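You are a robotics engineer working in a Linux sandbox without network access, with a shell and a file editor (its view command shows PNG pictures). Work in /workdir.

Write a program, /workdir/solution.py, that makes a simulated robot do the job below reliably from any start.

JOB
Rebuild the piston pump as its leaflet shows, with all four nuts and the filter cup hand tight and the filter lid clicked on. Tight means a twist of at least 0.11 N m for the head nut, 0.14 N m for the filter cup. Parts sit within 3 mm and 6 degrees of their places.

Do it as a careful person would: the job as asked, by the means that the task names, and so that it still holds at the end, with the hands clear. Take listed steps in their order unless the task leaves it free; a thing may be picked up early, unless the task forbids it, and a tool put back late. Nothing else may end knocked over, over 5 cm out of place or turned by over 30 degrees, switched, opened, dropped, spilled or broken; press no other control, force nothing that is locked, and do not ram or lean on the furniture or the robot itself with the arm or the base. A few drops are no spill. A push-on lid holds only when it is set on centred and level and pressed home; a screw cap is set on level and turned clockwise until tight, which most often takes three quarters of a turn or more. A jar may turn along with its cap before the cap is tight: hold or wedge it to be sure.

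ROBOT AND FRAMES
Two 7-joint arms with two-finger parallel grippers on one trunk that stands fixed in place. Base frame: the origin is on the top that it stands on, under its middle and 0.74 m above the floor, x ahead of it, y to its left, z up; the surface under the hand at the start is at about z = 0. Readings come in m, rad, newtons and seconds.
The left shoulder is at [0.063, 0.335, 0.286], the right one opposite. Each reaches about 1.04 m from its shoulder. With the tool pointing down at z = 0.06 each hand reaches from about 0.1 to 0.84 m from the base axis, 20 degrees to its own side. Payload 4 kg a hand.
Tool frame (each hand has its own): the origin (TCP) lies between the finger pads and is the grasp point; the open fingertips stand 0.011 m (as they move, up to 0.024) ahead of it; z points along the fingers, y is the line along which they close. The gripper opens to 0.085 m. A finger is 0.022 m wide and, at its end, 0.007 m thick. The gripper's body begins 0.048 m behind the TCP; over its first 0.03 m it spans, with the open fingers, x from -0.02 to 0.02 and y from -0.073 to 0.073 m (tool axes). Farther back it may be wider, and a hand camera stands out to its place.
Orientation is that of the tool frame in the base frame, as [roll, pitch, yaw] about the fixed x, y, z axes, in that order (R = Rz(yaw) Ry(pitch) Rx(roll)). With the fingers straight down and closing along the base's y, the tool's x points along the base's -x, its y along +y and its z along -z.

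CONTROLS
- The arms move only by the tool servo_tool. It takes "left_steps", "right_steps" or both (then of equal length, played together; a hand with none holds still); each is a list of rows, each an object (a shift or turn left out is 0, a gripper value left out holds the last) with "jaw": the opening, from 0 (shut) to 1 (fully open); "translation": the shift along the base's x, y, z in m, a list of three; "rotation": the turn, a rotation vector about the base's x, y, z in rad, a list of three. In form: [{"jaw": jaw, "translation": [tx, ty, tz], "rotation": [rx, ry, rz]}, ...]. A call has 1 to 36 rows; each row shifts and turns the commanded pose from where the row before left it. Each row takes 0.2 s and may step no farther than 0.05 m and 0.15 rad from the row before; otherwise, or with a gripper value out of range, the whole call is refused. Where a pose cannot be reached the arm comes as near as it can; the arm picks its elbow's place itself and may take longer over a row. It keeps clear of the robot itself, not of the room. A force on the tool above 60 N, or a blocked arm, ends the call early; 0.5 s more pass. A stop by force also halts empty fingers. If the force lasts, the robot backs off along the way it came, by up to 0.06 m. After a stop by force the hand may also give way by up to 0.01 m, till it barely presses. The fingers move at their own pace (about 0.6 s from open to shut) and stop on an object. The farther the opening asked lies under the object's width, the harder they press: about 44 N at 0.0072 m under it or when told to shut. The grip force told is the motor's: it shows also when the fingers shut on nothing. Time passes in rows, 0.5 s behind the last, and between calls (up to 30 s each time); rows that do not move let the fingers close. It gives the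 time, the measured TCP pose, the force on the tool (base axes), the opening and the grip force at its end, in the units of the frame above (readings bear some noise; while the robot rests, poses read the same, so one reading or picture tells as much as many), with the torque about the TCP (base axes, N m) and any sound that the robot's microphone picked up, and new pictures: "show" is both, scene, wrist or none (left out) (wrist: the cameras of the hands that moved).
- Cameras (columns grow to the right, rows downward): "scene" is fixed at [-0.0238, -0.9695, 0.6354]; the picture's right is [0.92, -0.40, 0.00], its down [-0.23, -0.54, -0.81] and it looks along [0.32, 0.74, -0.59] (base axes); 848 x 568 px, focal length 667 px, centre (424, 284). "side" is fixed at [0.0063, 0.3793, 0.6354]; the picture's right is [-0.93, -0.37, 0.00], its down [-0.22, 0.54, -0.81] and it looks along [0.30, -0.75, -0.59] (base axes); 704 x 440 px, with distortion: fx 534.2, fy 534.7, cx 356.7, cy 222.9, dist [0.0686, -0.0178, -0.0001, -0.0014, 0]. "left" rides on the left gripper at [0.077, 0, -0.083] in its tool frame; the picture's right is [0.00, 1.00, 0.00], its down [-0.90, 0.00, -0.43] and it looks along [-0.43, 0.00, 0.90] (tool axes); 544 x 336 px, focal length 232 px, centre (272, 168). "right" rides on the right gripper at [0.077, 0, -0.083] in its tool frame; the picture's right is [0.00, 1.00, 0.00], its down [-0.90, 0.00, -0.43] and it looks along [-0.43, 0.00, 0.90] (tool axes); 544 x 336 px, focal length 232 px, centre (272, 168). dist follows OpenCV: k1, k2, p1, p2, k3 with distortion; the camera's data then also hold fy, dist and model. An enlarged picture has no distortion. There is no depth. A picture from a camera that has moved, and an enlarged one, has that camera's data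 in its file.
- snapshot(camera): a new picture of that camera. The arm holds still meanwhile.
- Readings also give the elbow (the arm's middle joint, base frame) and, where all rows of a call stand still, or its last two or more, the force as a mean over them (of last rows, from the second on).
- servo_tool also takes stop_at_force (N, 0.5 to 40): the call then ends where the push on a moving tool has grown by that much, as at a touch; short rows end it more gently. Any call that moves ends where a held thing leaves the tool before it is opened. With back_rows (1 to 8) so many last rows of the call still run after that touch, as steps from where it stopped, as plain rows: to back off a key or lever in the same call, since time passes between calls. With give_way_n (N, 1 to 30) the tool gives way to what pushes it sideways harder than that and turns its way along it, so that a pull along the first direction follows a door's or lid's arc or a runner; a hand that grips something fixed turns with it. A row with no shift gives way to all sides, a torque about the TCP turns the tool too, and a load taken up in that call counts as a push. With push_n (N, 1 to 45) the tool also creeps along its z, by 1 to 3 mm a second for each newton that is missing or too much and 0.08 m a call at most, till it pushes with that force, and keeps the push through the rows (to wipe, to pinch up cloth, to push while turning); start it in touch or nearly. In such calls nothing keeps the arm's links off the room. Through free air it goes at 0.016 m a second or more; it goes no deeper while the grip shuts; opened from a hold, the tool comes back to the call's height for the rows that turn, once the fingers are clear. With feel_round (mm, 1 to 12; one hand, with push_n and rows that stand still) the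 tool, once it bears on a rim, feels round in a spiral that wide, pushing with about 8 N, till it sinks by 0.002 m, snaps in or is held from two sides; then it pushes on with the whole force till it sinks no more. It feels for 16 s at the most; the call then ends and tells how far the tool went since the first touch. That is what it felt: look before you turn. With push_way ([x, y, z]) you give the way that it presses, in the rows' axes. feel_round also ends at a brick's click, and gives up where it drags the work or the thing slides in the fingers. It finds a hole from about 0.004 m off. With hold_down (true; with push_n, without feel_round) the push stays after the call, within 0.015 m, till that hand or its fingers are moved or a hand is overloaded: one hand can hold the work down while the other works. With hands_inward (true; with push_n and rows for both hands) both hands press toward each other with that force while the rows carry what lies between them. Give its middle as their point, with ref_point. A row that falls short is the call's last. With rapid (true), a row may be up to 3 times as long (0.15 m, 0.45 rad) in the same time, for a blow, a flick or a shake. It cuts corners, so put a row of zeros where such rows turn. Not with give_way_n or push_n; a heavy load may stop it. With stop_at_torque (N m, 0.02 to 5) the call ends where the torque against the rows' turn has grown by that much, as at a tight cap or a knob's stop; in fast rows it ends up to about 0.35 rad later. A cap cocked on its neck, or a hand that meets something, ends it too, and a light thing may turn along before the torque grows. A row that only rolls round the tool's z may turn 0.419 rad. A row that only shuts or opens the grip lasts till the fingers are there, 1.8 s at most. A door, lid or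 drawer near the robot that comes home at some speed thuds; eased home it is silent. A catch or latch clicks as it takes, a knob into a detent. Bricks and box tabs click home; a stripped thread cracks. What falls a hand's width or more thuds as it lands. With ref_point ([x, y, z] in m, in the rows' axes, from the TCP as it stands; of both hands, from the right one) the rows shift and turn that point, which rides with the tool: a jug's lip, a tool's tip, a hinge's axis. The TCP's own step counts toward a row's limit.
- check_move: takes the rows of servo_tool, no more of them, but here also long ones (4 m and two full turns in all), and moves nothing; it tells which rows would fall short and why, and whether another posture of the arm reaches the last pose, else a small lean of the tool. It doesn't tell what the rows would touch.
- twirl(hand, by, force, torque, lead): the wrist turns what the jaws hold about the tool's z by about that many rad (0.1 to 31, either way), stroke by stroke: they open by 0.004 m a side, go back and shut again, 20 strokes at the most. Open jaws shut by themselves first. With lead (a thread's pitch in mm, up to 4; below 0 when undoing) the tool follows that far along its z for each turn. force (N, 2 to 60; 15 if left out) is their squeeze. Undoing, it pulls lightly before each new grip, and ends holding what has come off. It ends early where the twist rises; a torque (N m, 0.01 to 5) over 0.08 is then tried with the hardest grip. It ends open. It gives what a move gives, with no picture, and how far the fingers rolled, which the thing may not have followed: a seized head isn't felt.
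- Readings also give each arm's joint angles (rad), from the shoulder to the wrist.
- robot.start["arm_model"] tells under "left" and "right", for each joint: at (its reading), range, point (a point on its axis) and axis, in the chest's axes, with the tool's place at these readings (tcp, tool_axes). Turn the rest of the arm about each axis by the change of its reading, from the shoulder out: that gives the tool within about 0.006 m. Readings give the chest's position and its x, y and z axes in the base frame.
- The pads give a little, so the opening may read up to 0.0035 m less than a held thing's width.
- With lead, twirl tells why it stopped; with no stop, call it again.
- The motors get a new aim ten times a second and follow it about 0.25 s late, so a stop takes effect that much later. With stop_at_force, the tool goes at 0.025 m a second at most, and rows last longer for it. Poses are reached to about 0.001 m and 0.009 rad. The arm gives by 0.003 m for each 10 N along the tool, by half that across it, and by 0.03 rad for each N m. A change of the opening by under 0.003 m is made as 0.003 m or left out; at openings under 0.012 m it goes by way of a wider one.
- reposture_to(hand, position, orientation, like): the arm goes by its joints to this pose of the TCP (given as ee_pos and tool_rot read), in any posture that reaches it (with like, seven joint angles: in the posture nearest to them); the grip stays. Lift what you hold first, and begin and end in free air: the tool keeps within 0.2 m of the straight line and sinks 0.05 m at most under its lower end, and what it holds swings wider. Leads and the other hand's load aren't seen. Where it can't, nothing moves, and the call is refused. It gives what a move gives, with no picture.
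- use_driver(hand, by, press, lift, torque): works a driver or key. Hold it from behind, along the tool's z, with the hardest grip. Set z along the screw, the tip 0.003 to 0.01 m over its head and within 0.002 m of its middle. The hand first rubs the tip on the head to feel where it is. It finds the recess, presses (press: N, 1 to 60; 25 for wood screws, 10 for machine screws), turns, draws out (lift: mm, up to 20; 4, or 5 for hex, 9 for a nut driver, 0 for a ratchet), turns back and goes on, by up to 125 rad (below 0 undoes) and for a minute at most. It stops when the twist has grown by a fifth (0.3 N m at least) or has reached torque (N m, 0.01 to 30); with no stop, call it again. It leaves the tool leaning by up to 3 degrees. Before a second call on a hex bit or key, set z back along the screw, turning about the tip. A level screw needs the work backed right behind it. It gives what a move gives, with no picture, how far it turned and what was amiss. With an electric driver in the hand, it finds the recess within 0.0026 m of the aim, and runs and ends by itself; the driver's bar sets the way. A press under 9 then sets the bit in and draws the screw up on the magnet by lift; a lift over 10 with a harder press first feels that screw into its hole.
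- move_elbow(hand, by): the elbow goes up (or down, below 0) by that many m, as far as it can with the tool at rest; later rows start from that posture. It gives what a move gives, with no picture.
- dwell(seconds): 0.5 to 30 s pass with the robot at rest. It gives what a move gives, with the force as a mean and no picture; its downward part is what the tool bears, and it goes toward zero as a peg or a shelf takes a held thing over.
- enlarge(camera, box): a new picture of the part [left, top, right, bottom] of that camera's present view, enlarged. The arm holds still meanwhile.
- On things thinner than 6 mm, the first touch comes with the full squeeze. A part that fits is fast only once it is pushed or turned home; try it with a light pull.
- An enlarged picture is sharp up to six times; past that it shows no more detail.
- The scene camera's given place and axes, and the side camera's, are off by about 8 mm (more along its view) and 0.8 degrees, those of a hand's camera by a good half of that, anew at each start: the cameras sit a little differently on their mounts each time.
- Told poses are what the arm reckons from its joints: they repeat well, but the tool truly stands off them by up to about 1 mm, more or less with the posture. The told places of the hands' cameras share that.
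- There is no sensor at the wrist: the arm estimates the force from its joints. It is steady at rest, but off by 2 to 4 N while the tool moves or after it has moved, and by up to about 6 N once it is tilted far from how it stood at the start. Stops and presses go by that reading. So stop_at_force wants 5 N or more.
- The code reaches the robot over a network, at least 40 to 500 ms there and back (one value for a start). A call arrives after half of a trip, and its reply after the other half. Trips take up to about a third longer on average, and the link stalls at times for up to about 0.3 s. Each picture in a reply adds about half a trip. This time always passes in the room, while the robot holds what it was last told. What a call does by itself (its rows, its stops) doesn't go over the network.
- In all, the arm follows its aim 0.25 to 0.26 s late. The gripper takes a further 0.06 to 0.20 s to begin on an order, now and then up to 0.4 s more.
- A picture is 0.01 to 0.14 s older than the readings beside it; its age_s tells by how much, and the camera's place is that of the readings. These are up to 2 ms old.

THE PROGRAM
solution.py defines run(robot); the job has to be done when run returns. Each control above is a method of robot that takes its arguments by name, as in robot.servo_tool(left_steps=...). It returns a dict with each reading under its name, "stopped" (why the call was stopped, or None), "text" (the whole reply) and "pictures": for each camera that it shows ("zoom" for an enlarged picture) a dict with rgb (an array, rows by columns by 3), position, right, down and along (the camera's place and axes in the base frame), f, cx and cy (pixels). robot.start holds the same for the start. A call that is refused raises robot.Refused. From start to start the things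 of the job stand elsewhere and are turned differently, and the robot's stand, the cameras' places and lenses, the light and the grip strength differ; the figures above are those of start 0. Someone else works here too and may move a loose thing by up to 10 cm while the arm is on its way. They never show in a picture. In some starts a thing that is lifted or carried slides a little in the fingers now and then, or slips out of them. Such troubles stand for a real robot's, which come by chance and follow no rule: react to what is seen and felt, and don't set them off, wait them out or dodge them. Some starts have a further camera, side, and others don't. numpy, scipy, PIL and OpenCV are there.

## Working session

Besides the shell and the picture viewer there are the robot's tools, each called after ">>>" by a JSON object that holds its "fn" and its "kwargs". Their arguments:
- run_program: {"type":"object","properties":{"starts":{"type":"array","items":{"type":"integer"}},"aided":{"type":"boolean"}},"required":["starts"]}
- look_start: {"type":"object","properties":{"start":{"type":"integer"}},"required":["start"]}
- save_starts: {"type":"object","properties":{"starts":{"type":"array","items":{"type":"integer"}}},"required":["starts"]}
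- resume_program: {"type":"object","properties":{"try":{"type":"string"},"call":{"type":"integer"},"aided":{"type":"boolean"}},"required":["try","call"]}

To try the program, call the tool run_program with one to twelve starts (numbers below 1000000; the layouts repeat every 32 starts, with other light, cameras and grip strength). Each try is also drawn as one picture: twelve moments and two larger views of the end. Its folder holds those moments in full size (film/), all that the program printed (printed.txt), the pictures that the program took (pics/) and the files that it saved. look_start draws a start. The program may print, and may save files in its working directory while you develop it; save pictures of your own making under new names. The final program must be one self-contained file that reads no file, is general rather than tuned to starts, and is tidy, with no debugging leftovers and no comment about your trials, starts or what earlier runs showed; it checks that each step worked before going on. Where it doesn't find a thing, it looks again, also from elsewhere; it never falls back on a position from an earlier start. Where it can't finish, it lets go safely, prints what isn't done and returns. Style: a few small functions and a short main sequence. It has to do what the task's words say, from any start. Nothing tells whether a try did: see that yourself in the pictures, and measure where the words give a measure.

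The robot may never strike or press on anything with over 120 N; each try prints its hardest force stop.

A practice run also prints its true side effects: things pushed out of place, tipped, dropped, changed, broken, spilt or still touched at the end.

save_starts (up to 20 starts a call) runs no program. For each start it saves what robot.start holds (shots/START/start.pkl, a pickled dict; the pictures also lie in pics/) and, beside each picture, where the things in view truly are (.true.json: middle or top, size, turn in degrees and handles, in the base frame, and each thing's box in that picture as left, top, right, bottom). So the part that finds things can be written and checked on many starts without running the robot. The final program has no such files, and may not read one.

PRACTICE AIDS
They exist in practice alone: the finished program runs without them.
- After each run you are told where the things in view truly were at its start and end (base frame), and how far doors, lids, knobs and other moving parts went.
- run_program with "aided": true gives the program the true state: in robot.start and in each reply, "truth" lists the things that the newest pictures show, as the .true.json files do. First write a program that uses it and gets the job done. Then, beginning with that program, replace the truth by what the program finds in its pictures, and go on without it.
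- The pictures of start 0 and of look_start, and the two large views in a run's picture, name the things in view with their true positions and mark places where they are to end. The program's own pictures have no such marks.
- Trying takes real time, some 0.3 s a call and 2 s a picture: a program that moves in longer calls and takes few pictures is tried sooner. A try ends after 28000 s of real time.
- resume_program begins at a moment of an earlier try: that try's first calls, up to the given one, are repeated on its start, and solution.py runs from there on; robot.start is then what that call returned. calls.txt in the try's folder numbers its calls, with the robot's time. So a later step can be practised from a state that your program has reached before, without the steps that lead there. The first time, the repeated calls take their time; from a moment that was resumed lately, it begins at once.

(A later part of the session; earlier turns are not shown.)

```bash
cd /workdir; grep -A24 "#235 " runs/033_start97/log.txt | sed -E 's/servo//' | cut -c1-250; grep "#500 \|#3000 " runs/033_start97/log.txt | cut -c1-300
```

```text
  #235 364.3  8  [ 310.8 -174.1  209. ] F [1.1, 0.0, -0.8] Mz 0.09 w 25.3 0.0 |q [ 1.19  0.1   0.7   2.12  3.06 -0.94 -0.97] el 0.7042 |
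  #236 366.8  2 {'stop_at_force': 12} [ 310.5 -173.6  160.6] F [1.2, 0.3, 0.3] Mz -0.01 w 25.3 0.1 |q [ 1.13  0.21  0.67  2.21  2.96 -0.77 -0.86] el 0.696 |
  #237 368.2  2  [ 310.2 -174.   160.6] F [0.1, -2.1, 0.7] Mz -0.08 w 12.7 43.5 |q [ 1.13  0.21  0.67  2.21  2.96 -0.78 -0.86] el 0.696 |
  #238 372.7  23  [ 311.5 -175.8  160.4] F [3.8, -5.7, 0.0] Mz 0.06 w 12.7 43.4 |q [ 1.33  1.45  2.31  2.22  2.16 -2.04 -3.06] el 0.3299 | right hand out of reach, approached as far as the arm can: row 18 (row 18: joint 6, 7 at its end (1 is at the s
  #239 373.5  6  [ 311.4 -175.9  160.4] F [5.2, -2.9, -0.1] Mz 0.03 w 12.7 43.3 |q [ 1.33  1.45  2.31  2.22  2.16 -2.04 -3.07] el 0.3308 | right hand out of reach, approached as far as the arm can: row 1 (row 1: joint 6, 7 at its end (1 is at the sho
  #240 374.3  6  [ 311.4 -176.   160.4] F [7.2, 0.0, 0.0] Mz 0.03 w 12.7 43.7 |q [ 1.33  1.45  2.31  2.23  2.16 -2.04 -3.07] el 0.3321 | right hand out of reach, approached as far as the arm can: row 1 (row 1: joint 6, 7 at its end (1 is at the shoul
  #241 375.1  6  [ 311.4 -176.1  160.4] F [5.8, 3.4, 0.0] Mz -0.01 w 13.2 44.2 |q [ 1.32  1.45  2.31  2.23  2.16 -2.05 -3.07] el 0.3321 | right hand out of reach, approached as far as the arm can: row 1 (row 1: joint 6, 7 at its end (1 is at the shou
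  #242 375.8  6  [ 311.4 -176.1  160.4] F [5.9, 3.3, -0.1] Mz 0.01 w 13.2 43.8 |q [ 1.32  1.45  2.31  2.23  2.16 -2.05 -3.07] el 0.3321 | right hand out of reach, approached as far as the arm can: row 1 (row 1: joint 6, 7 at its end (1 is at the shou
  #243 376.6  6  [ 311.2 -176.2  160.4] F [7.4, 5.8, -0.6] Mz -0.05 w 13.2 44.0 |q [ 1.32  1.45  2.31  2.23  2.16 -2.04 -3.08] el 0.333 | right hand out of reach, approached as far as the arm can: row 1 (row 1: joint 6, 7 at its end (1 is at the shou
  #244 377.4  6  [ 311.2 -176.3  160.4] F [9.3, 8.8, -0.6] Mz -0.03 w 13.2 43.7 |q [ 1.32  1.45  2.31  2.24  2.16 -2.04 -3.07] el 0.3342 | right hand out of reach, approached as far as the arm can: row 1 (row 1: joint 6, 7 at its end (1 is at the sho
  #245 378.2  6  [ 310.9 -176.3  160.5] F [9.4, 11.6, -0.4] Mz 0.01 w 13.2 44.1 |q [ 1.31  1.45  2.32  2.24  2.16 -2.06 -3.07] el 0.3311 | right hand out of reach, approached as far as the arm can: row 1 (row 1: joint 6, 7 at its end (1 is at the sho
  #246 379.0  6  [ 310.9 -176.5  160.4] F [8.2, 12.5, -0.4] Mz 0.05 w 13.2 43.9 |q [ 1.31  1.45  2.32  2.24  2.16 -2.06 -3.07] el 0.333 | right hand out of reach, approached as far as the arm can: row 1 (row 1: joint 6, 7 at its end (1 is at the shou
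  #247 379.8  6  [ 310.5 -176.6  160.5] F [9.3, 14.8, -0.4] Mz 0.07 w 13.2 44.2 |q [ 1.31  1.45  2.32  2.24  2.16 -2.06 -3.07] el 0.333 | right hand out of reach, approached as far as the arm can: row 1 (row 1: joint 6, 7 at its end (1 is at the shou
  #248 380.6  6  [ 309.3 -177.   160.5] F [8.3, 15.9, -0.2] Mz 0.06 w 13.2 43.8 |q [ 1.31  1.45  2.32  2.25  2.16 -2.06 -3.07] el 0.3341 | right hand out of reach, approached as far as the arm can: row 1 (row 1: joint 6, 7 at its end (1 is at the sho
  #249 381.4  6  [ 309.2 -177.2  160.6] F [8.8, 17.4, 0.0] Mz 0.02 w 13.2 44.5 |q [ 1.31  1.44  2.32  2.25  2.17 -2.06 -3.07] el 0.334 | right hand out of reach, approached as far as the arm can: row 1 (row 1: joint 6, 7 at its end (1 is at the shoul
  #250 382.1  6  [ 309.1 -177.4  160.6] F [9.0, 17.3, 0.1] Mz 0.06 w 13.2 44.5 |q [ 1.31  1.44  2.32  2.25  2.17 -2.06 -3.07] el 0.335 | right hand out of reach, approached as far as the arm can: row 1 (row 1: joint 6, 7 at its end (1 is at the shoul
  #251 382.9  5  [ 308.2 -178.1  160.9] F [7.2, 17.6, 1.0] Mz 0.02 w 13.2 43.7 |q [ 1.3   1.44  2.32  2.25  2.17 -2.06 -3.07] el 0.3369 | right hand out of reach, approached as far as the arm can: row 1 (row 1: joint 6, 7 at its end (1 is at the shou
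  #252 383.7  5  [ 308.  -179.1  161.6] F [6.8, 19.7, 2.4] Mz -0.02 w 13.2 43.8 |q [ 1.3   1.44  2.32  2.26  2.17 -2.05 -3.07] el 0.338 | right hand out of reach, approached as far as the arm can: row 1 (row 1: joint 6, 7 at its end (1 is at the shou
  #253 384.5  5  [ 308.1 -179.6  161.7] F [6.5, 19.1, 2.8] Mz -0.01 w 13.2 44.6 |q [ 1.3   1.43  2.32  2.26  2.17 -2.05 -3.07] el 0.34 | right hand out of reach, approached as far as the arm can: row 1 (row 1: joint 6, 7 at its end (1 is at the shoul
  #254 385.3  5  [ 307.8 -180.6  162.1] F [8.6, 20.3, 4.2] Mz -0.04 w 13.2 44.1 |q [ 1.29  1.44  2.33  2.26  2.18 -2.06 -3.07] el 0.3371 | right hand out of reach, approached as far as the arm can: row 1 (row 1: joint 6, 7 at its end (1 is at the sho
  #255 386.1  5  [ 307.4 -181.6  162.6] F [8.9, 19.9, 4.1] Mz -0.12 w 13.2 44.4 |q [ 1.29  1.43  2.33  2.27  2.18 -2.06 -3.07] el 0.3401 | right hand out of reach, approached as far as the arm can: row 1 (row 1: joint 6, 7 at its end (1 is at the sho
  #256 386.9  5  [ 307.1 -181.7  162.6] F [8.5, 21.4, 6.0] Mz -0.03 w 13.2 43.3 |q [ 1.29  1.43  2.34  2.27  2.18 -2.06 -3.07] el 0.3389 | right hand out of reach, approached as far as the arm can: row 1 (row 1: joint 6, 7 at its end (1 is at the sho
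  #257 387.6  5  [ 307.1 -182.3  162.9] F [7.9, 21.1, 4.9] Mz -0.07 w 13.2 43.9 |q [ 1.29  1.43  2.33  2.27  2.18 -2.06 -3.07] el 0.34 | right hand out of reach, approached as far as the arm can: row 1 (row 1: joint 6, 7 at its end (1 is at the shoul
  #258 388.4  5  [ 306.8 -183.4  163.7] F [8.7, 22.7, 7.3] Mz -0.07 w 13.2 43.2 |q [ 1.28  1.42  2.33  2.28  2.18 -2.06 -3.07] el 0.3431 | right hand out of reach, approached as far as the arm can: row 1 (row 1: joint 6, 7 at its end (1 is at the sho
  #259 389.2  5  [ 305.9 -184.2  163.5] F [7.4, 22.7, 6.6] Mz -0.04 w 13.2 43.6 |q [ 1.28  1.43  2.35  2.29  2.19 -2.07 -3.06] el 0.339 | right hand out of reach, approached as far as the arm can: row 1 (row 1: joint 6, 7 at its end (1 is at the shou
  #500 579.3 servo 4  [ 273.3 -251.4  151.4] F [1.5, 0.8, -0.9] Mz 0.0 w 0.0 33.5 |q [ 1.    1.41  2.58  2.52  2.43 -2.04 -3.07] el 0.35 | right hand out of reach, approached as far as the arm can: row 1 (row 1: joint 4, 6, 7 at its end (1 is at the shoulder); short by 0.0 m and 0.157 rad)
  #3000 2549.7 servo 4  [ 273.3 -251.4  151.4] F [1.4, -0.2, -0.1] Mz 0.04 w 0.0 33.7 |q [ 1.    1.41  2.58  2.52  2.43 -2.04 -3.07] el 0.35 | right hand out of reach, approached as far as the arm can: row 1 (row 1: joint 4, 6, 7 at its end (1 is at the shoulder); short by 0.0 m and 0.157 rad)
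```

```bash
cd /workdir && wc -l src/*.py dev/wrap.py && cat src/e_arm.py
```

```text
  117 src/a_geom.py
  118 src/b_parts.py
  159 src/c_fit.py
   82 src/d_find.py
  169 src/e_arm.py
  538 src/f_job.py
   76 dev/wrap.py
 1259 total
# ---------------------------------------------------------------- the arm

OPEN, WRIST = 85, 309.5
NEAREST, FARTHEST = 250, 712     # the wrist's reach from the shoulder
CAMERA = pose((76.8, 0, -82.6), (0, -0.445, 0)) @ pose(turn=(0, 0, np.pi / 2))
PICTURE = np.array([544, 336])


class Trouble(Exception):
    """A step did not work."""


def hand_pose(at, yaw, lean=0.0):
    """Fingers down, the camera on the side that yaw points to, and the fingers leant towards that side."""
    return pose(at, (0, 0, yaw)) @ pose(turn=(np.pi, 0, 0)) @ pose(turn=(0, lean, 0))


def yaw_of(tool):
    return np.arctan2(tool[0, 1], -tool[1, 1])


def lean_of(tool):
    return np.arctan2(tool[2, 0], -tool[2, 2])


def fingertip(width):
    """How far ahead of the TCP the fingertips stand at this opening."""
    return 24 - 13 * (max(width, 0) / OPEN) ** 2.6


def fingers(width):
    """The pads, the fingers' backs and their linkage."""
    tip = fingertip(width)
    pieces = (22.5, 0, 8, tip - 8, tip), (22.5, 0, 15, tip - 38, tip - 8), (40, 6, 31, -78, tip - 38)
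    return Shape([(slab(breadth, outer - inner + 0.5, y=side * (width + inner + outer) / 2), low, high)
                  for side in (1, -1) for breadth, inner, outer, low, high in pieces])


@functools.cache
def hand_points(width):
    """Points all over the fingers, the gripper's body, the camera and the wrist, in the tool frame."""
    palm = slab(40, width + 20), -78, fingertip(width) - 48
    body = Shape([palm, (slab(46, 50, x=80), -112, -66), (slab(60, 30, x=50), -150, -112)]
                 + [(disc(96, sides=10), z - 50, z) for z in range(-110, -300, -50)])
    grids = [itertools.product(*(np.linspace(low, high, 2 + int((high - low) / (4 if high - low < 35 else 12)))
                                 for low, high in zip(box.min(0), box.max(0)))) for box in fingers(width).corners]
    return np.r_[list(itertools.chain(*grids)), body.edges[:, :3]]


class Arm:
    def __init__(self, robot, side):
        self.robot, self.side, self.reading = robot, side, robot.start
        joints = np.array(robot.start["arm_model"][side]["point"]) + robot.start["chest position"]
        self.shoulder = np.r_[joints[0, :2], joints[1, 2]] * 1000
        self.lens = {key: robot.start["pictures"][side][key] for key in ("f", "cx", "cy")}
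        self.mount, self.heard = np.eye(4), ""

    def call(self, control, **arguments):
        self.reading = getattr(self.robot, control)(**arguments)
        self.heard += self.reading["text"].partition("heard:")[2].partition("\n")[0]
        return self.reading

    @property
    def tool(self):
        turn = Rotation.from_euler("xyz", self.reading[self.side + "_tool_rot"]).as_rotvec()
        return pose(np.array(self.reading[self.side + "_ee_pos"]) * 1000, turn)

    @property
    def width(self):
        return self.reading[self.side + "_gripper_width"] * 1000

    def holds(self, width, within=3.5):
        return abs(self.width - width) < within and self.reading[self.side + "_grasp_force"] > 6

    def rows(self, path):
        return [{"translation": ((b - a)[:3, 3] / 1000).tolist(), "rotation": turn_between(a, b).tolist()}
                for a, b in zip([self.tool] + path, path)]

    def play(self, rows, opening=None, **options):
        """Runs the rows. Tells whether they ran to their end."""
        if opening is not None:
            rows[0]["jaw"] = float(np.clip(opening / OPEN, 0, 1))
        return not any(self.call("servo_tool", **{self.side + "_steps": rows[k:k + 36]}, **options)["stopped"]
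                       for k in range(0, len(rows), 36))

    def shift(self, by, turn=(0, 0, 0), step=30, swing=0.12, **options):
        count = int(max(norm(by) / step, norm(turn) / swing)) + 1
        return self.play([{"translation": (np.array(by) / 1000 / count).tolist(),
                           "rotation": (np.array(turn) / count).tolist()} for _ in range(count)], **options)

    def glide(self, goal, start=None, **options):
        start = self.tool if start is None else start
        return self.shift((goal - start)[:3, 3], turn_between(start, goal), **options)

    def grip(self, opening):
        self.play([{}, {}], opening)

    def polar(self, tool):
        """The wrist's distance and bearing from the shoulder, the TCP's height, the hand's roll and its lean."""
        out = apply(tool, (0, 0, -WRIST)) - self.shoulder
        return np.array([norm(out[:2]), bearing(out), tool[2, 3], wrap(yaw_of(tool) - bearing(out)), lean_of(tool)])

    def station(self):
        """The present pose in polar form, with the roll counted as the last joint stands."""
        here, joint = self.polar(self.tool), self.reading[self.side + "_joint angles"][6]
        here[3] = joint + wrap(here[3] - joint)
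        return here

    def from_polar(self, radius, way, height, roll, lean):
        tool = hand_pose((0, 0, height), way + roll, lean)
        tool[:2, 3] = (self.shoulder + radius * heading(way) + WRIST * tool[:3, 2])[:2]
        return tool

    def raised(self, station, height):
        """The station at this height or above, drawn in as far as the arm's reach needs."""
        height = max(height, station[2])
        rise = height + WRIST * np.cos(station[4]) - self.shoulder[2]
        return np.r_[min(station[0], np.sqrt(FARTHEST ** 2 - rise ** 2)), station[1], height, station[3:]]

    def arc(self, stations):
        """Poses a row apart through these polar stations. Such a path swings round the arm's own base."""
        path = []
        for a, b in zip(stations, stations[1:]):
            radius, way, height, _, lean = np.abs(b - a)
            length = np.hypot(np.hypot(radius, way * max(a[0], b[0])), height) + WRIST * (lean + way * max(
                abs(np.sin(a[4])), abs(np.sin(b[4]))))
            count = int(np.ceil(max(length / 46, (abs((b - a)[[1, 3]].sum()) + lean) / 0.14) - 0.02))
            path += [self.from_polar(*(a + (b - a) * (k + 1) / count)) for k in range(count)]
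        return path

    def swing(self, *stations, **options):
        return self.play(self.rows(self.arc([self.station(), *map(np.array, stations)])) or [{}], **options)

    def relax(self):
        """Takes the plain posture, with the elbow on top, in which the joints are far from their ends."""
        _, way, _, roll, _ = self.polar(self.tool)
        with contextlib.suppress(self.robot.Refused):
            self.call("reposture_to", hand=self.side, position=self.reading[self.side + "_ee_pos"],
                      orientation=self.reading[self.side + "_tool_rot"], like=[way, 0.1, 0, 1.5, 0, 1.6, roll])

    def strain(self, tool):
        """How awkward the pose is for the arm; 100 or more where it is out of reach."""
        span = norm(apply(tool, (0, 0, -WRIST)) - self.shoulder)
        _, way, _, roll, lean = self.polar(tool)
        margin = min(span - NEAREST, FARTHEST - span, 100 * (2.85 - abs(roll)), 300 * (2.1 - abs(way)))
        return 100 * (margin < 0) + max(20 - margin, 0) / 4 + abs(roll) / 4 + 30 * abs(lean)

    def reaches(self, station):
        path = self.arc([self.station(), station])
        rows = self.rows(path[::-1 - len(path) // 30][::-1]) or [{}]
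        return "would fall short" not in self.robot.check_move(**{self.side + "_steps": rows})["text"]

    def picture(self, box):
        """Enlarges this box of the hand camera's view, at most six times."""
        half = np.clip((np.array(box[2:]) - box[:2]) / 2, PICTURE / 12, PICTURE / 2)
        middle = np.clip((np.array(box[2:]) + box[:2]) / 2, half, PICTURE - half)
        reply = self.robot.enlarge(camera=self.side, box=np.r_[middle - half, middle + half].round().astype(int).tolist())
        view = View(reply["pictures"]["zoom"], self.mount)
        view.tool = view.told @ inv(CAMERA)
        view.screens.append(Thing(Kind("fingers", fingers(self.width), GREY), view.tool))
        return view

    def close_up(self, points, margin):
        points = apply(inv(self.tool @ CAMERA @ self.mount), points)
        scale = self.lens["f"] / np.maximum(points[:, 2:], 20)
        pixels = points[:, :2] * scale + (self.lens["cx"], self.lens["cy"])
        return self.picture(np.r_[(pixels - margin * scale).min(0), (pixels + margin * scale).max(0)])
```

```bash
cd /workdir && cat src/f_job.py
```

```text
# ---------------------------------------------------------------- the bench

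# Polar stations (wrist distance, bearing, lean) from which the hand camera sees the whole bench.
SURVEY = [(290, -1.55, 0), (300, -0.9, 0), (370, -0.72, 0.33), (370, -0.2, 0.3), (300, -0.25, 0), (300, 0.4, 0),
          (363, 0.33, 0.33), (345, 0.8, 0.47), (389, 1.28, 0.3), (300, 1.05, 0), (270, 1.72, 0)]
WIDE = (136, 32, 408, 200)
HOVER = 60


class Bench:
    """What the robot knows of the pump and the things round it, and how the hand moves among them."""

    def __init__(self, arm):
        self.arm, self.pump, self.things, self.surveys = arm, Thing(CRANKCASE, None), [], 0
        self.load = self.taken = None        # the thing in the fingers, and how it sat there at first (tool frame)
        self.fixed, self.calibrated = [POLE], False
        self.wanted, self.missed = list(PARTS), []      # missed: things that were not there on a closer look

    def survey(self):
        """Looks the whole bench over, each time from other places than the last."""
        for _ in range(4):
            turn, height = ((0, 400), (-0.22, 370), (0.2, 385))[self.surveys % 3]
            self.surveys += 1
            views = self.sweep(turn, height)
            if self.find_pump(views) and (self.calibrated or self.calibrate(views)):
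                leaflet = find_leaflet(views, self.pump.where)
                for view in views:
                    view.screens += leaflet + [self.pump, POLE]
                self.things = leaflet + find(views, self.wanted) + find(views, [NUT_BLOCK]) + find(views, [PISTON_BLOCK])
                return
        raise Trouble("the crankcase was not found")

    def sweep(self, turn, height):
        arm, views = self.arm, []
        arm.swing(arm.raised(arm.station(), height))
        arm.grip(OPEN)
        arm.relax()
        for radius, way, lean in SURVEY[::1 if arm.station()[1] < 0 else -1]:
            arm.swing((radius, min(way + turn, 1.72), height, 0, lean))
            views.append(arm.picture(WIDE))
        return views

    def find_pump(self, views):
        found = [thing for view in views for thing in find([view], [self.pump.kind]) if thing.score > 0.35]
        if found:
            best = max(found, key=lambda thing: thing.score)
            turn = 0 if self.pump.where is None else round(wrap(self.pump.yaw - best.yaw) / np.pi) * np.pi
            self.pump.where = moved(best.where, turn=turn * UP)
        return bool(found)

    def calibrate(self, views):
        """Finds how the camera sits on the hand, from views of the crankcase all round."""
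        arm, pump = self.arm, self.pump
        for roll, height in ((2.0, 250), (0, 190), (-2.0, 250)):
            goal = arm.polar(hand_pose(pump.where[:3, 3] + height * UP, bearing(pump.middle - arm.shoulder) + roll))
            arm.swing(arm.raised(goal, arm.tool[2, 3]), goal)
            views.append(arm.picture((136, 52, 408, 220)))
        showing = [view for view in views if view.shows(pump.where[None, :3, 3])[0]]
        mount, where = fit_mount(showing, pump.kind.shape, pump.where)
        self.calibrated = all(refine([view], pump.kind.shape, where, FLAT, (2,))[1] > 0.3 for view in views[-3:])
        if self.calibrated:
            arm.mount, pump.where = mount, where
            for view in views:
                view.camera = view.told @ mount
        return self.calibrated

    def best(self, kind):
        """The likeliest thing of this kind. Those far from the pump may belong to another kit."""
        def rank(thing):
            return (thing.score - max(norm(thing.middle[:2] - self.pump.middle[:2]) - 330, 0) / 600
                    - 0.1 * sum(other.kind is kind and other.covers(thing) for other in self.missed))
        found = [thing for thing in self.things if thing.kind is kind and rank(thing) > 0.28
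                 and norm((thing.middle - self.arm.shoulder)[:2]) > 80]
        return max(found, key=rank, default=None)

    def obstacles(self):
        return self.things + self.fixed + [self.pump, Thing(PULLEY, self.pump.where)]

    def gaps(self, points, but=None):
        """How far the points keep from the bench's top and from each thing near them."""
        low, high = points.min(0), points.max(0)
        things = [thing for thing in self.obstacles() if thing.score > 0.45
                  and norm(np.clip(thing.middle, low, high) - thing.middle) < thing.kind.shape.radius + 25
                  and not (but and thing.kind in PARTS and thing.covers(but))]
        return np.array([low[2]] + [thing.distance(points) for thing in things])

    def travel(self, goal, opening=None):
        """Moves to the pose over everything in the way, and comes down to it feeling for what isn't known."""
        arm = self.arm
        points = hand_points(round(max(arm.width, opening or 0)))
        if self.load:
            points = np.r_[points, self.load.corners]
        for height in range(int(self.pump.kind.shape.top + points[:, 2].max()) + 18, 400, 30):
            ends = arm.raised(arm.station(), height), arm.raised(arm.polar(goal), height)
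            if all(self.gaps(apply(tool, points)).min() > 15 for tool in arm.arc(ends)):
                break
        arrived = arm.swing(*ends, opening=opening)
        if arrived and ends[1][2] > goal[2, 3] + 5:
            arrived = arm.swing(arm.polar(goal), stop_at_force=14)
        self.check_load()
        if not arrived or norm((goal - arm.tool)[:3, 3]) > 12:
            raise Trouble("the hand's way was blocked")

    def check_load(self):
        if self.load and not self.arm.holds(self.load.width(np.eye(4)), 9):
            name, self.load = self.load.kind.name, None
            raise Trouble(f"the {name} left the fingers")

    def release(self):
        self.load = None
        self.arm.grip(self.arm.width + 9)

    def measure_load(self):
        """Looks how the load sits in the fingers, in which it may have slid and turned. Gives the tool's pose."""
        self.check_load()
        load, shape = self.load, self.load.kind.shape
        view = self.arm.close_up(apply(self.arm.tool, load.corners), 8)
        view.screens.append(self.pump)
        last, held = view.tool @ load.where, view.tool @ self.taken
        where, load.score = refine([view], shape, search(view, shape, [last], 5), FREE, held=held)
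        if load.score < 0.55:
            slid = [moved(held, -drop * UP, turn * view.tool[:3, 1])
                    for drop in np.arange(0, 18, 2) for turn in (0, -0.1, 0.1, -0.22, 0.22)]
            other, score = refine([view], shape, search(view, shape, slid, 2), FREE, held=held)
            if score > load.score + 0.03:
                where, load.score = other, score
        if load.score > 0.33:
            load.where = inv(view.tool) @ where
        return view.tool

    def measure_pump(self, *screens):
        """Fits the pump's pose from close by and gives the view. Where it has been moved, finds it again."""
        arm, pump = self.arm, self.pump
        top = pump.kind.shape.top
        view = arm.close_up(apply(pump.where, [(*corner, z) for corner in DECK for z in (top - 84, top + 10)]), 10)
        view.screens += screens
        where, score = refine([view], pump.kind.shape, search(view, pump.kind.shape, [pump.where], 6), FLAT)
        view.screens = view.screens[:1]
        if score > 0.4:
            pump.where = where
            return view
        arm.swing(arm.raised(arm.station(), 340))
        if not self.find_pump([arm.picture((70, 0, 474, 250))]):
            self.survey()


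# ---------------------------------------------------------------- picking up

def with_tips_at(tips, thing, across=0):
    return tips @ pose((across, 0, -fingertip(thing.width(tips))))


def upright_grasps(thing):
    """Tool poses with the fingers on both sides of the thing. A leaning finger holds with its lower corner."""
    kind = thing.kind
    for spin in np.arange(0, 6.2, min(kind.period, np.pi / 2) or np.pi / 12):
        for lean in (0, 0.12, -0.12, 0.22, -0.22, 0.3, -0.3, 0.38, -0.38, 0.46, 0.54, 0.62, 0.7):
            tips = hand_pose(apply(thing.where, (kind.tips + 5 * abs(np.sin(lean))) * UP), thing.yaw + spin, lean)
            yield with_tips_at(tips, thing, np.clip(20 * lean, -6, 6)), 0


def righting_grasps(thing):
    """Tool poses for a fallen thing. Fingers that lean far over can turn it by a quarter; others can only move it."""
    kind, middle, to_foot = thing.kind, thing.middle, bearing(-thing.where[:, 2])
    yaws = [to_foot] if thing.tilt == LYING else thing.yaw + np.arange(0, 6.2, kind.period or np.pi / 6)
    for yaw, lean in [*itertools.product(yaws, (1.1, 1.0, 0)), (yaws[0] + np.pi, 0)]:
        room = ((thing.corners - middle) @ heading(yaw)).max() - (kind.tips + 6 if kind is PISTON else 1)
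        at = middle + heading(yaw) * (min(5, room - 11.25 * np.cos(lean)) if lean else 0)
        at[2] = max(middle[2] - 6, thing.foot + 1.2 + 11.25 * np.sin(lean))
        yield with_tips_at(hand_pose(at, yaw, lean), thing), 0 if lean else 65


def grasps(thing):
    """The tool poses in which the thing can be gripped, each with a cost."""
    return righting_grasps(thing) if thing.tilt else upright_grasps(thing)


def choose(bench, options, but=None, least=0.5):
    """Of these options (cost, opening, tool poses), the first pose of the easiest one that keeps clear of other things."""
    arm = bench.arm

    def crowding(opening, tool):
        gaps = bench.gaps(apply(tool, hand_points(round(opening))), but)
        return min((np.maximum(14 - gaps[1:], 0) ** 2).sum() / 12, 30) + 100 * (gaps.min() < least)

    def cheapest(entries, count):
        return sorted((entry for entry in entries if entry[0] < 100), key=lambda entry: entry[0])[:count]

    options = cheapest(((cost + sum(map(arm.strain, tools)) + norm(turn_between(arm.tool, tools[0])), opening, tools)
                        for cost, opening, *tools in options), 320)
    for _, tools in cheapest(((cost + sum(crowding(opening, tool) for tool in tools), tools)
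                              for cost, opening, tools in options), 30):
        if all(arm.reaches(arm.polar(tool)) for tool in tools):
            return tools[0]
    raise Trouble("the hand finds no way to the place")


def recognise(bench, thing):
    """Makes sure of a thing from close by. Gives the tool's pose."""
    view = bench.arm.close_up(thing.corners, 13)
    view.screens.append(bench.pump)
    if thing.foot < 20:
        thing.where = identify([view], thing.kind, thing.middle, thing.yaw, 10, thing.kind.tilts).where
    where, score = refine([view], thing.kind.shape, thing.where)
    if score < 0.42 or norm((where - thing.where)[:3, 3]) > 6:
        bench.things.remove(thing)
        bench.missed.append(thing)
        raise Trouble(f"the {thing.kind.name} is not where it was seen")
    return view.tool


def as_gripped(thing, tool):
    """The thing's pose in the tool frame, once the fingers have centred it and turned it square to them."""
    held = inv(tool) @ thing.where
    spin = bearing(held[1]) - np.pi / 2
    held = held @ pose(turn=(wrap(4 * spin) / 4 if thing.kind.period == np.pi else spin) * UP)
    return moved(held, (0, -apply(held, thing.kind.shape.middle)[1], 0))


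def pick(bench, thing):
    """Hovers over the thing and takes it. Where a finger meets something, it tries another way round."""
    arm, kind, blocked, above = bench.arm, thing.kind, [], None

    def option(tool, cost=0):
        cost += 15 * (thing.width(tool) > 70) + sum(15 * (tool[:3, 1] @ way) ** 4 for way in blocked)
        return cost, min(thing.width(tool) + 12, OPEN), tool

    for _ in range(8):
        tool = choose(bench, itertools.starmap(option, grasps(thing)), thing)
        width, opening = thing.width(tool), option(tool)[1]
        if above is None or norm(turn_between(above, tool)) > 0.6:
            bench.travel(moved(tool, HOVER * UP), opening)
            above = recognise(bench, thing)
            continue
        arm.glide(moved(tool, 25 * UP), above)
        if arm.shift(-25 * UP, step=5, stop_at_force=8) or arm.tool[2, 3] < tool[2, 3] + 1.5:
            arm.grip(width - 12)
            if arm.holds(width):
                bench.taken = as_gripped(thing, arm.tool)
                bench.load = Thing(kind, bench.taken)
                bench.things.remove(thing)
                bench.fixed += [thing] if kind is PLATE and 8 < thing.foot < 20 else []     # its rest stays there
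                arm.shift(40 * UP, step=15)
                return bench.check_load()
            arm.grip(opening)
        arm.shift(HOVER * UP)
        above, blocked = None, blocked + [tool[:3, 1]]
    raise Trouble(f"the {kind.name} could not be gripped")


def free_spots(bench, room):
    """The places round the pump that have most room, each with a cost for what it lacks of this much."""
    things = [thing for thing in bench.obstacles() if thing.score > 0.35]
    grid = bench.pump.where[:3, 3] + list(itertools.product(range(-200, 161, 40), range(-260, 261, 40), [0]))
    found = [(max(room - min(thing.distance([at + 5 * UP]) for thing in things), 0), at)
             for at in grid if 260 < norm((at - bench.arm.shoulder)[:2]) < 600]
    return sorted(found, key=lambda spot: spot[0])[:24]


def ways_to_lay(bench):
    """Options for putting the load on a free spot: upright if the grip allows, else so that it can be righted next."""
    load, opening = bench.load, bench.arm.width + 9
    upright = np.arctan2(load.where[0, 2], -load.where[2, 2])
    for tilt in np.array([0, 1, -1, 2]) * LYING:
        if not -0.75 < wrap(upright + tilt) < 1.2 or (load.kind is PISTON and not tilt):
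            continue
        for (cost, at), yaw in itertools.product(free_spots(bench, load.kind.shape.radius + 40), np.arange(12) * np.pi / 6):
            tool = hand_pose((0, 0, 0), yaw, wrap(upright + tilt))
            laid = Thing(load.kind, tool @ load.where)
            tool = moved(tool, at - (*laid.middle[:2], laid.foot))
            if tilt:
                yield cost / 2 - 20, opening, tool, next(righting_grasps(Thing(load.kind, tool @ load.where)))[0]
            else:
                yield cost / 2 - 20, opening, tool


def set_down(bench):
    """Puts the load on the bench, so that it can be gripped anew."""
    arm, load = bench.arm, bench.load
    bench.measure_load()
    bench.travel(moved(choose(bench, ways_to_lay(bench)), 25 * UP))
    laid = Thing(load.kind, bench.measure_load() @ load.where)
    arm.shift(-(laid.foot + 3) * UP, step=2, stop_at_force=9)
    bench.check_load()
    bench.things.append(Thing(load.kind, arm.tool @ load.where))
    bench.release()
    arm.shift(HOVER * UP, step=10)


# ---------------------------------------------------------------- putting together

FIRST_ROLL, STROKE = 2.6, 5 * np.pi / 3       # after such a stroke back, the fingers meet a nut's flats again


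@dataclass
class Step:
    kind: Kind
    seat: tuple             # where the part's foot ends, in the pump's frame
    entry: float            # the foot's height where it first meets the pump
    release: float          # and where the fingers let go
    fasten: object = None
    put_in: bool = False
    turn: float = 0         # how the part is turned on its seat


def placing_pose(bench, step, height, turn=None):
    """The tool pose that puts the load's foot over its seat at this height."""
    seat = pose((*step.seat[:2], height), (step.turn if turn is None else turn) * UP)
    return bench.pump.where @ seat @ inv(bench.load.where)


def ways_to_place(bench, step):
    """Options for putting the load in. A part that has just been righted is stood up and looked at first."""
    for quarter in range(0, 4, 2 if step.release < 120 else 1):
        tool = placing_pose(bench, step, step.release, quarter * np.pi / 2)
        if (-0.7 if step.kind is PISTON else -0.42) < lean_of(tool) < 0.8:
            yield 20 * (quarter % 2), bench.arm.width + 9, tool


def fetch(bench, step):
    """Gets the step's part into the fingers, in a grip with which it can be put in."""
    for _ in range(7):
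        if not bench.load:
            if not bench.best(step.kind):
                raise Trouble(f"no {step.kind.name} was found")
            pick(bench, bench.best(step.kind))
        try:
            tool = choose(bench, ways_to_place(bench, step), least=1.2)
            step.turn = round(bearing((inv(bench.pump.where) @ tool @ bench.load.where)[:, 0]) / LYING) * LYING
            return
        except Trouble:
            set_down(bench)
    raise Trouble(f"the {step.kind.name} cannot be held so that it goes in")


def bring(bench, step):
    """Carries the load to the pump and lines it up just over its place."""
    arm, clear = bench.arm, max(bench.pump.kind.shape.top + 16, step.entry + 10)
    for _ in range(4):
        above = placing_pose(bench, step, clear)
        bench.travel(moved(above, -50 * heading(yaw_of(above))))
        tool = bench.measure_load()
        if bench.load.score < 0.33:
            raise Trouble(f"the {step.kind.name} was not recognised in the fingers")
        if bench.measure_pump(Thing(step.kind, tool @ bench.load.where)):
            break
    else:
        raise Trouble("the pump was not recognised")
    above = placing_pose(bench, step, clear)
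    arm.glide(above, tool)
    arm.glide(placing_pose(bench, step, step.entry + 4), above, stop_at_force=10)
    line_up(bench, step, step.entry + 4)


def line_up(bench, step, height):
    """Corrects the hand's pose until the load is seen straight over its seat."""
    for _ in range(4):
        tool = bench.measure_load()
        goal = placing_pose(bench, step, height)
        shift, turn = (goal - tool)[:3, 3], turn_between(tool, goal)
        if norm(shift[:2]) < 0.45 and norm(turn) * step.kind.shape.radius < 0.6:
            return
        bench.arm.shift(0.8 * shift, 0.8 * turn)


def lower(bench, step):
    """Lowers the load into its place. Where it catches, it feels round for the way or lines up anew."""
    arm, overrun = bench.arm, 0 if step.kind in (PISTON, FILTER) else 3

    def to_go():
        bench.check_load()
        return (inv(bench.pump.where) @ arm.tool @ bench.load.where)[:3, 3] - (*step.seat[:2], step.release)

    for attempt in range(5):
        free = arm.shift(-min(to_go()[2] + overrun, 8) * UP, step=1, stop_at_force=7)
        if free and to_go()[2] > 4:
            free = arm.shift((3 - to_go()[2]) * UP, step=5, stop_at_force=12)
        if free and to_go()[2] + overrun > 1:
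            arm.shift(-(to_go()[2] + overrun) * UP, step=1, stop_at_force=7)
        bench.measure_load()
        gap, guided = to_go()[2], step.entry - step.release - 6        # from there on it slides home by itself
        if gap < max(2, min(guided, 8 + 12 * attempt)) and norm(to_go()[:2]) < 3:
            return
        if max(guided, 2) < gap < guided + 7.5 and attempt % 2:
            arm.play([{}, {}], push_n=9, feel_round=3, push_way=[0, 0, -1])
        else:
            arm.shift(5 * UP)
            line_up(bench, step, to_go()[2] + step.release)
    raise Trouble(f"the {step.kind.name} does not go into its place")


def seen_on_pump(bench, step):
    """Draws the hand back and gives the part as it is seen over its seat, or None."""
    arm, kind, shape = bench.arm, step.kind, CROWN if step.kind is PISTON else step.kind.shape
    for turn in (0, 0.9, -0.9):
        seat = bench.pump.where @ pose(step.seat)
        goal = hand_pose(apply(seat, (0, 0, max(step.entry - step.seat[2], 10) + 75)), yaw_of(arm.tool) + turn)
        if turn or abs(lean_of(arm.tool)) > 0.15 or norm((goal - arm.tool)[:2, 3]) > 30:
            bench.travel(choose(bench, [(0, arm.width, moved(goal, turn=k * UP)) for k in (0, 2, -2)]))
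        else:
            arm.shift(max(goal[2, 3] - arm.tool[2, 3], 0) * UP)
        view = bench.measure_pump(Thing(kind, seat))
        if view:
            view.screens += [] if kind is PISTON else [bench.pump]
            guesses = [bench.pump.where @ pose((*step.seat[:2], height), spin * UP)
                       for height in np.arange(step.seat[2], step.entry + 3, 1.5)
                       for spin in np.arange(6 if kind is NUT else 1) * np.pi / 18]
            where, score = refine([view], shape, search(view, shape, guesses, 1), reaches=(3, 2, 2))
            if score > 0.3 and norm(apply(inv(bench.pump.where), where[:3, 3])[:2] - step.seat[:2]) < 2.5:
                return Thing(kind, where)


def stroke(arm, kind, pitch, free):
    """Turns the gripped part clockwise as far as the wrist goes: the free turn in one go, then bit by bit.

    Tells whether it is tight. The cup then stops the turn again and again; a nut's corners pry the fingers apart.
    """
    narrowest, stops = arm.width, 0
    options = {} if kind is NUT else {"stop_at_torque": 0.35}
    while (room := arm.station()[3] - (FIRST_ROLL - STROKE)) > 0.15:
        turn = min(room, max(free, np.pi / 6))
        stops = 0 if arm.shift(-turn * pitch * (free > 0) * UP, -turn * UP, swing=0.21, **options) else stops + 1
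        free -= room - (arm.station()[3] - (FIRST_ROLL - STROKE))
        narrowest = min(narrowest, arm.width)
        if stops == 3 or (kind is NUT and arm.width > narrowest + 0.95):
            return True
    return False


def screw_down(bench, step, part):
    """Screws the part down, stroke by stroke, until it is tight."""
    arm, kind, size = bench.arm, step.kind, part.width(part.where)
    pitch, tips = (1 / (2 * np.pi), 9) if kind is NUT else (1.5 / (2 * np.pi), 15)      # pitch per rad
    foot = np.clip(part.foot + 1.5, step.seat[2], step.release)
    free = (foot - step.seat[2]) / pitch - 1.2
    radius, way = arm.polar(hand_pose(part.middle, 0))[:2]
    roll = FIRST_ROLL - (way + FIRST_ROLL - part.yaw) % (kind.period or 0.01)
    station = np.array([radius, way, foot + tips + fingertip(size), roll, 0])
    arm.swing(arm.raised(station, arm.tool[2, 3]), opening=size + 12)
    arm.swing(station, stop_at_force=12)
    for _ in range(int(free / STROKE) + 5):
        arm.grip(size - 12)
        if not arm.holds(size):
            arm.grip(size + 12)
            raise Trouble(f"the {kind.name} could not be gripped for turning")
        tight = stroke(arm, kind, pitch, free)
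        arm.grip(size + 12)
        if tight:
            return
        arm.shift(0 * UP, STROKE * UP, swing=0.21)
        free, roll = free - (roll - FIRST_ROLL + STROKE), FIRST_ROLL
    raise Trouble(f"the {kind.name} does not get tight")


def press_home(bench, step, part):
    """Presses on the lid's middle with the shut fingertips until it has clicked."""
    arm = bench.arm
    top = apply(part.where, (0, 0, 18))
    bench.travel(hand_pose(top + (fingertip(0) + 12) * UP, yaw_of(arm.tool)), 0)
    for force in (32, 40):
        arm.shift(-30 * UP, step=1.6, stop_at_force=force)
        arm.shift(15 * UP, step=5)
        if "snap" in arm.heard:
            return
    raise Trouble("the lid did not click")


STEPS = ([Step(CYLINDER, (0, 0, 50), 134, 50), Step(PISTON, (0, 0, 24), 55, 47), Step(PLATE, (0, 0, 94), 134, 94)]
         + [Step(VALVE, (*pocket, 98), 102, 98) for pocket in POCKETS] + [Step(HEAD, (0, 0, 102), 134, 102)]
         + [Step(NUT, (*stud, 122), 134, 128, screw_down) for stud in STUDS]
         + [Step(CUP, (0, 0, 128), 137, 133, screw_down), Step(FILTER, (0, 0, 139), 158, 141.5),
            Step(LID, (0, 0, 153), 158, 154, press_home)])


def install(bench, step):
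    """Puts the step's part in, unless it is there already, fastens it and checks that it sits in its place."""
    def height_of(part):
        if not part:
            step.put_in = False
            raise Trouble(f"the {step.kind.name} is not seen on the pump")
        return part.where[2, 3] - bench.pump.where[2, 3]

    if not step.put_in:
        fetch(bench, step)
        bring(bench, step)
        bench.arm.heard = ""
        lower(bench, step)
        bench.release()
        step.put_in = True
    part = seen_on_pump(bench, step)
    if height_of(part) > (step.release if step.fasten else step.seat[2]) + 3.3:
        step.put_in = False
        bench.things.append(part)
        pick(bench, part)
        raise Trouble(f"the {step.kind.name} caught on its way down")
    if step.fasten:
        step.fasten(bench, step, part)
        part = seen_on_pump(bench, step)
        if height_of(part) > step.seat[2] + 3.3:
            raise Trouble(f"the {step.kind.name} is not down on its seat")
    bench.pump.add(Thing(step.kind, bench.pump.where @ pose(step.seat, (part.yaw - bench.pump.yaw) * (step.kind is NUT) * UP)))
    bench.wanted.remove(step.kind)


def persevere(bench, step):
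    """Does the step. After trouble it looks the bench over and tries again, in the end with a new grip."""
    for attempt in range(7):
        try:
            if attempt > 1 and bench.load:
                set_down(bench)
            if attempt and not bench.load and not step.put_in:
                bench.survey()
            return install(bench, step)
        except Trouble as trouble:
            print(f"Trouble: {trouble}.")
    raise Trouble(f"the {step.kind.name} could not be fitted")


def park(arm):
    """Swings the idle arm out of the way."""
    here = arm.raised(arm.station(), 390) - (40, 0, 0, 0, 0)
    arm.swing(here, (400, 0.9, 400, here[3], 0))


def run(robot):
    bench, steps = Bench(Arm(robot, "right")), list(STEPS)
    try:
        park(Arm(robot, "left"))
        bench.survey()
        while steps:
            persevere(bench, steps[0])
            steps.pop(0)
    except (Trouble, robot.Refused) as trouble:
        print(f"Stopped: {trouble}. Not done: {', '.join(step.kind.name for step in steps)}.")
        if bench.load:
            with contextlib.suppress(Trouble, robot.Refused):
                set_down(bench)
    bench.arm.swing(bench.arm.raised(bench.arm.station(), 320))
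```

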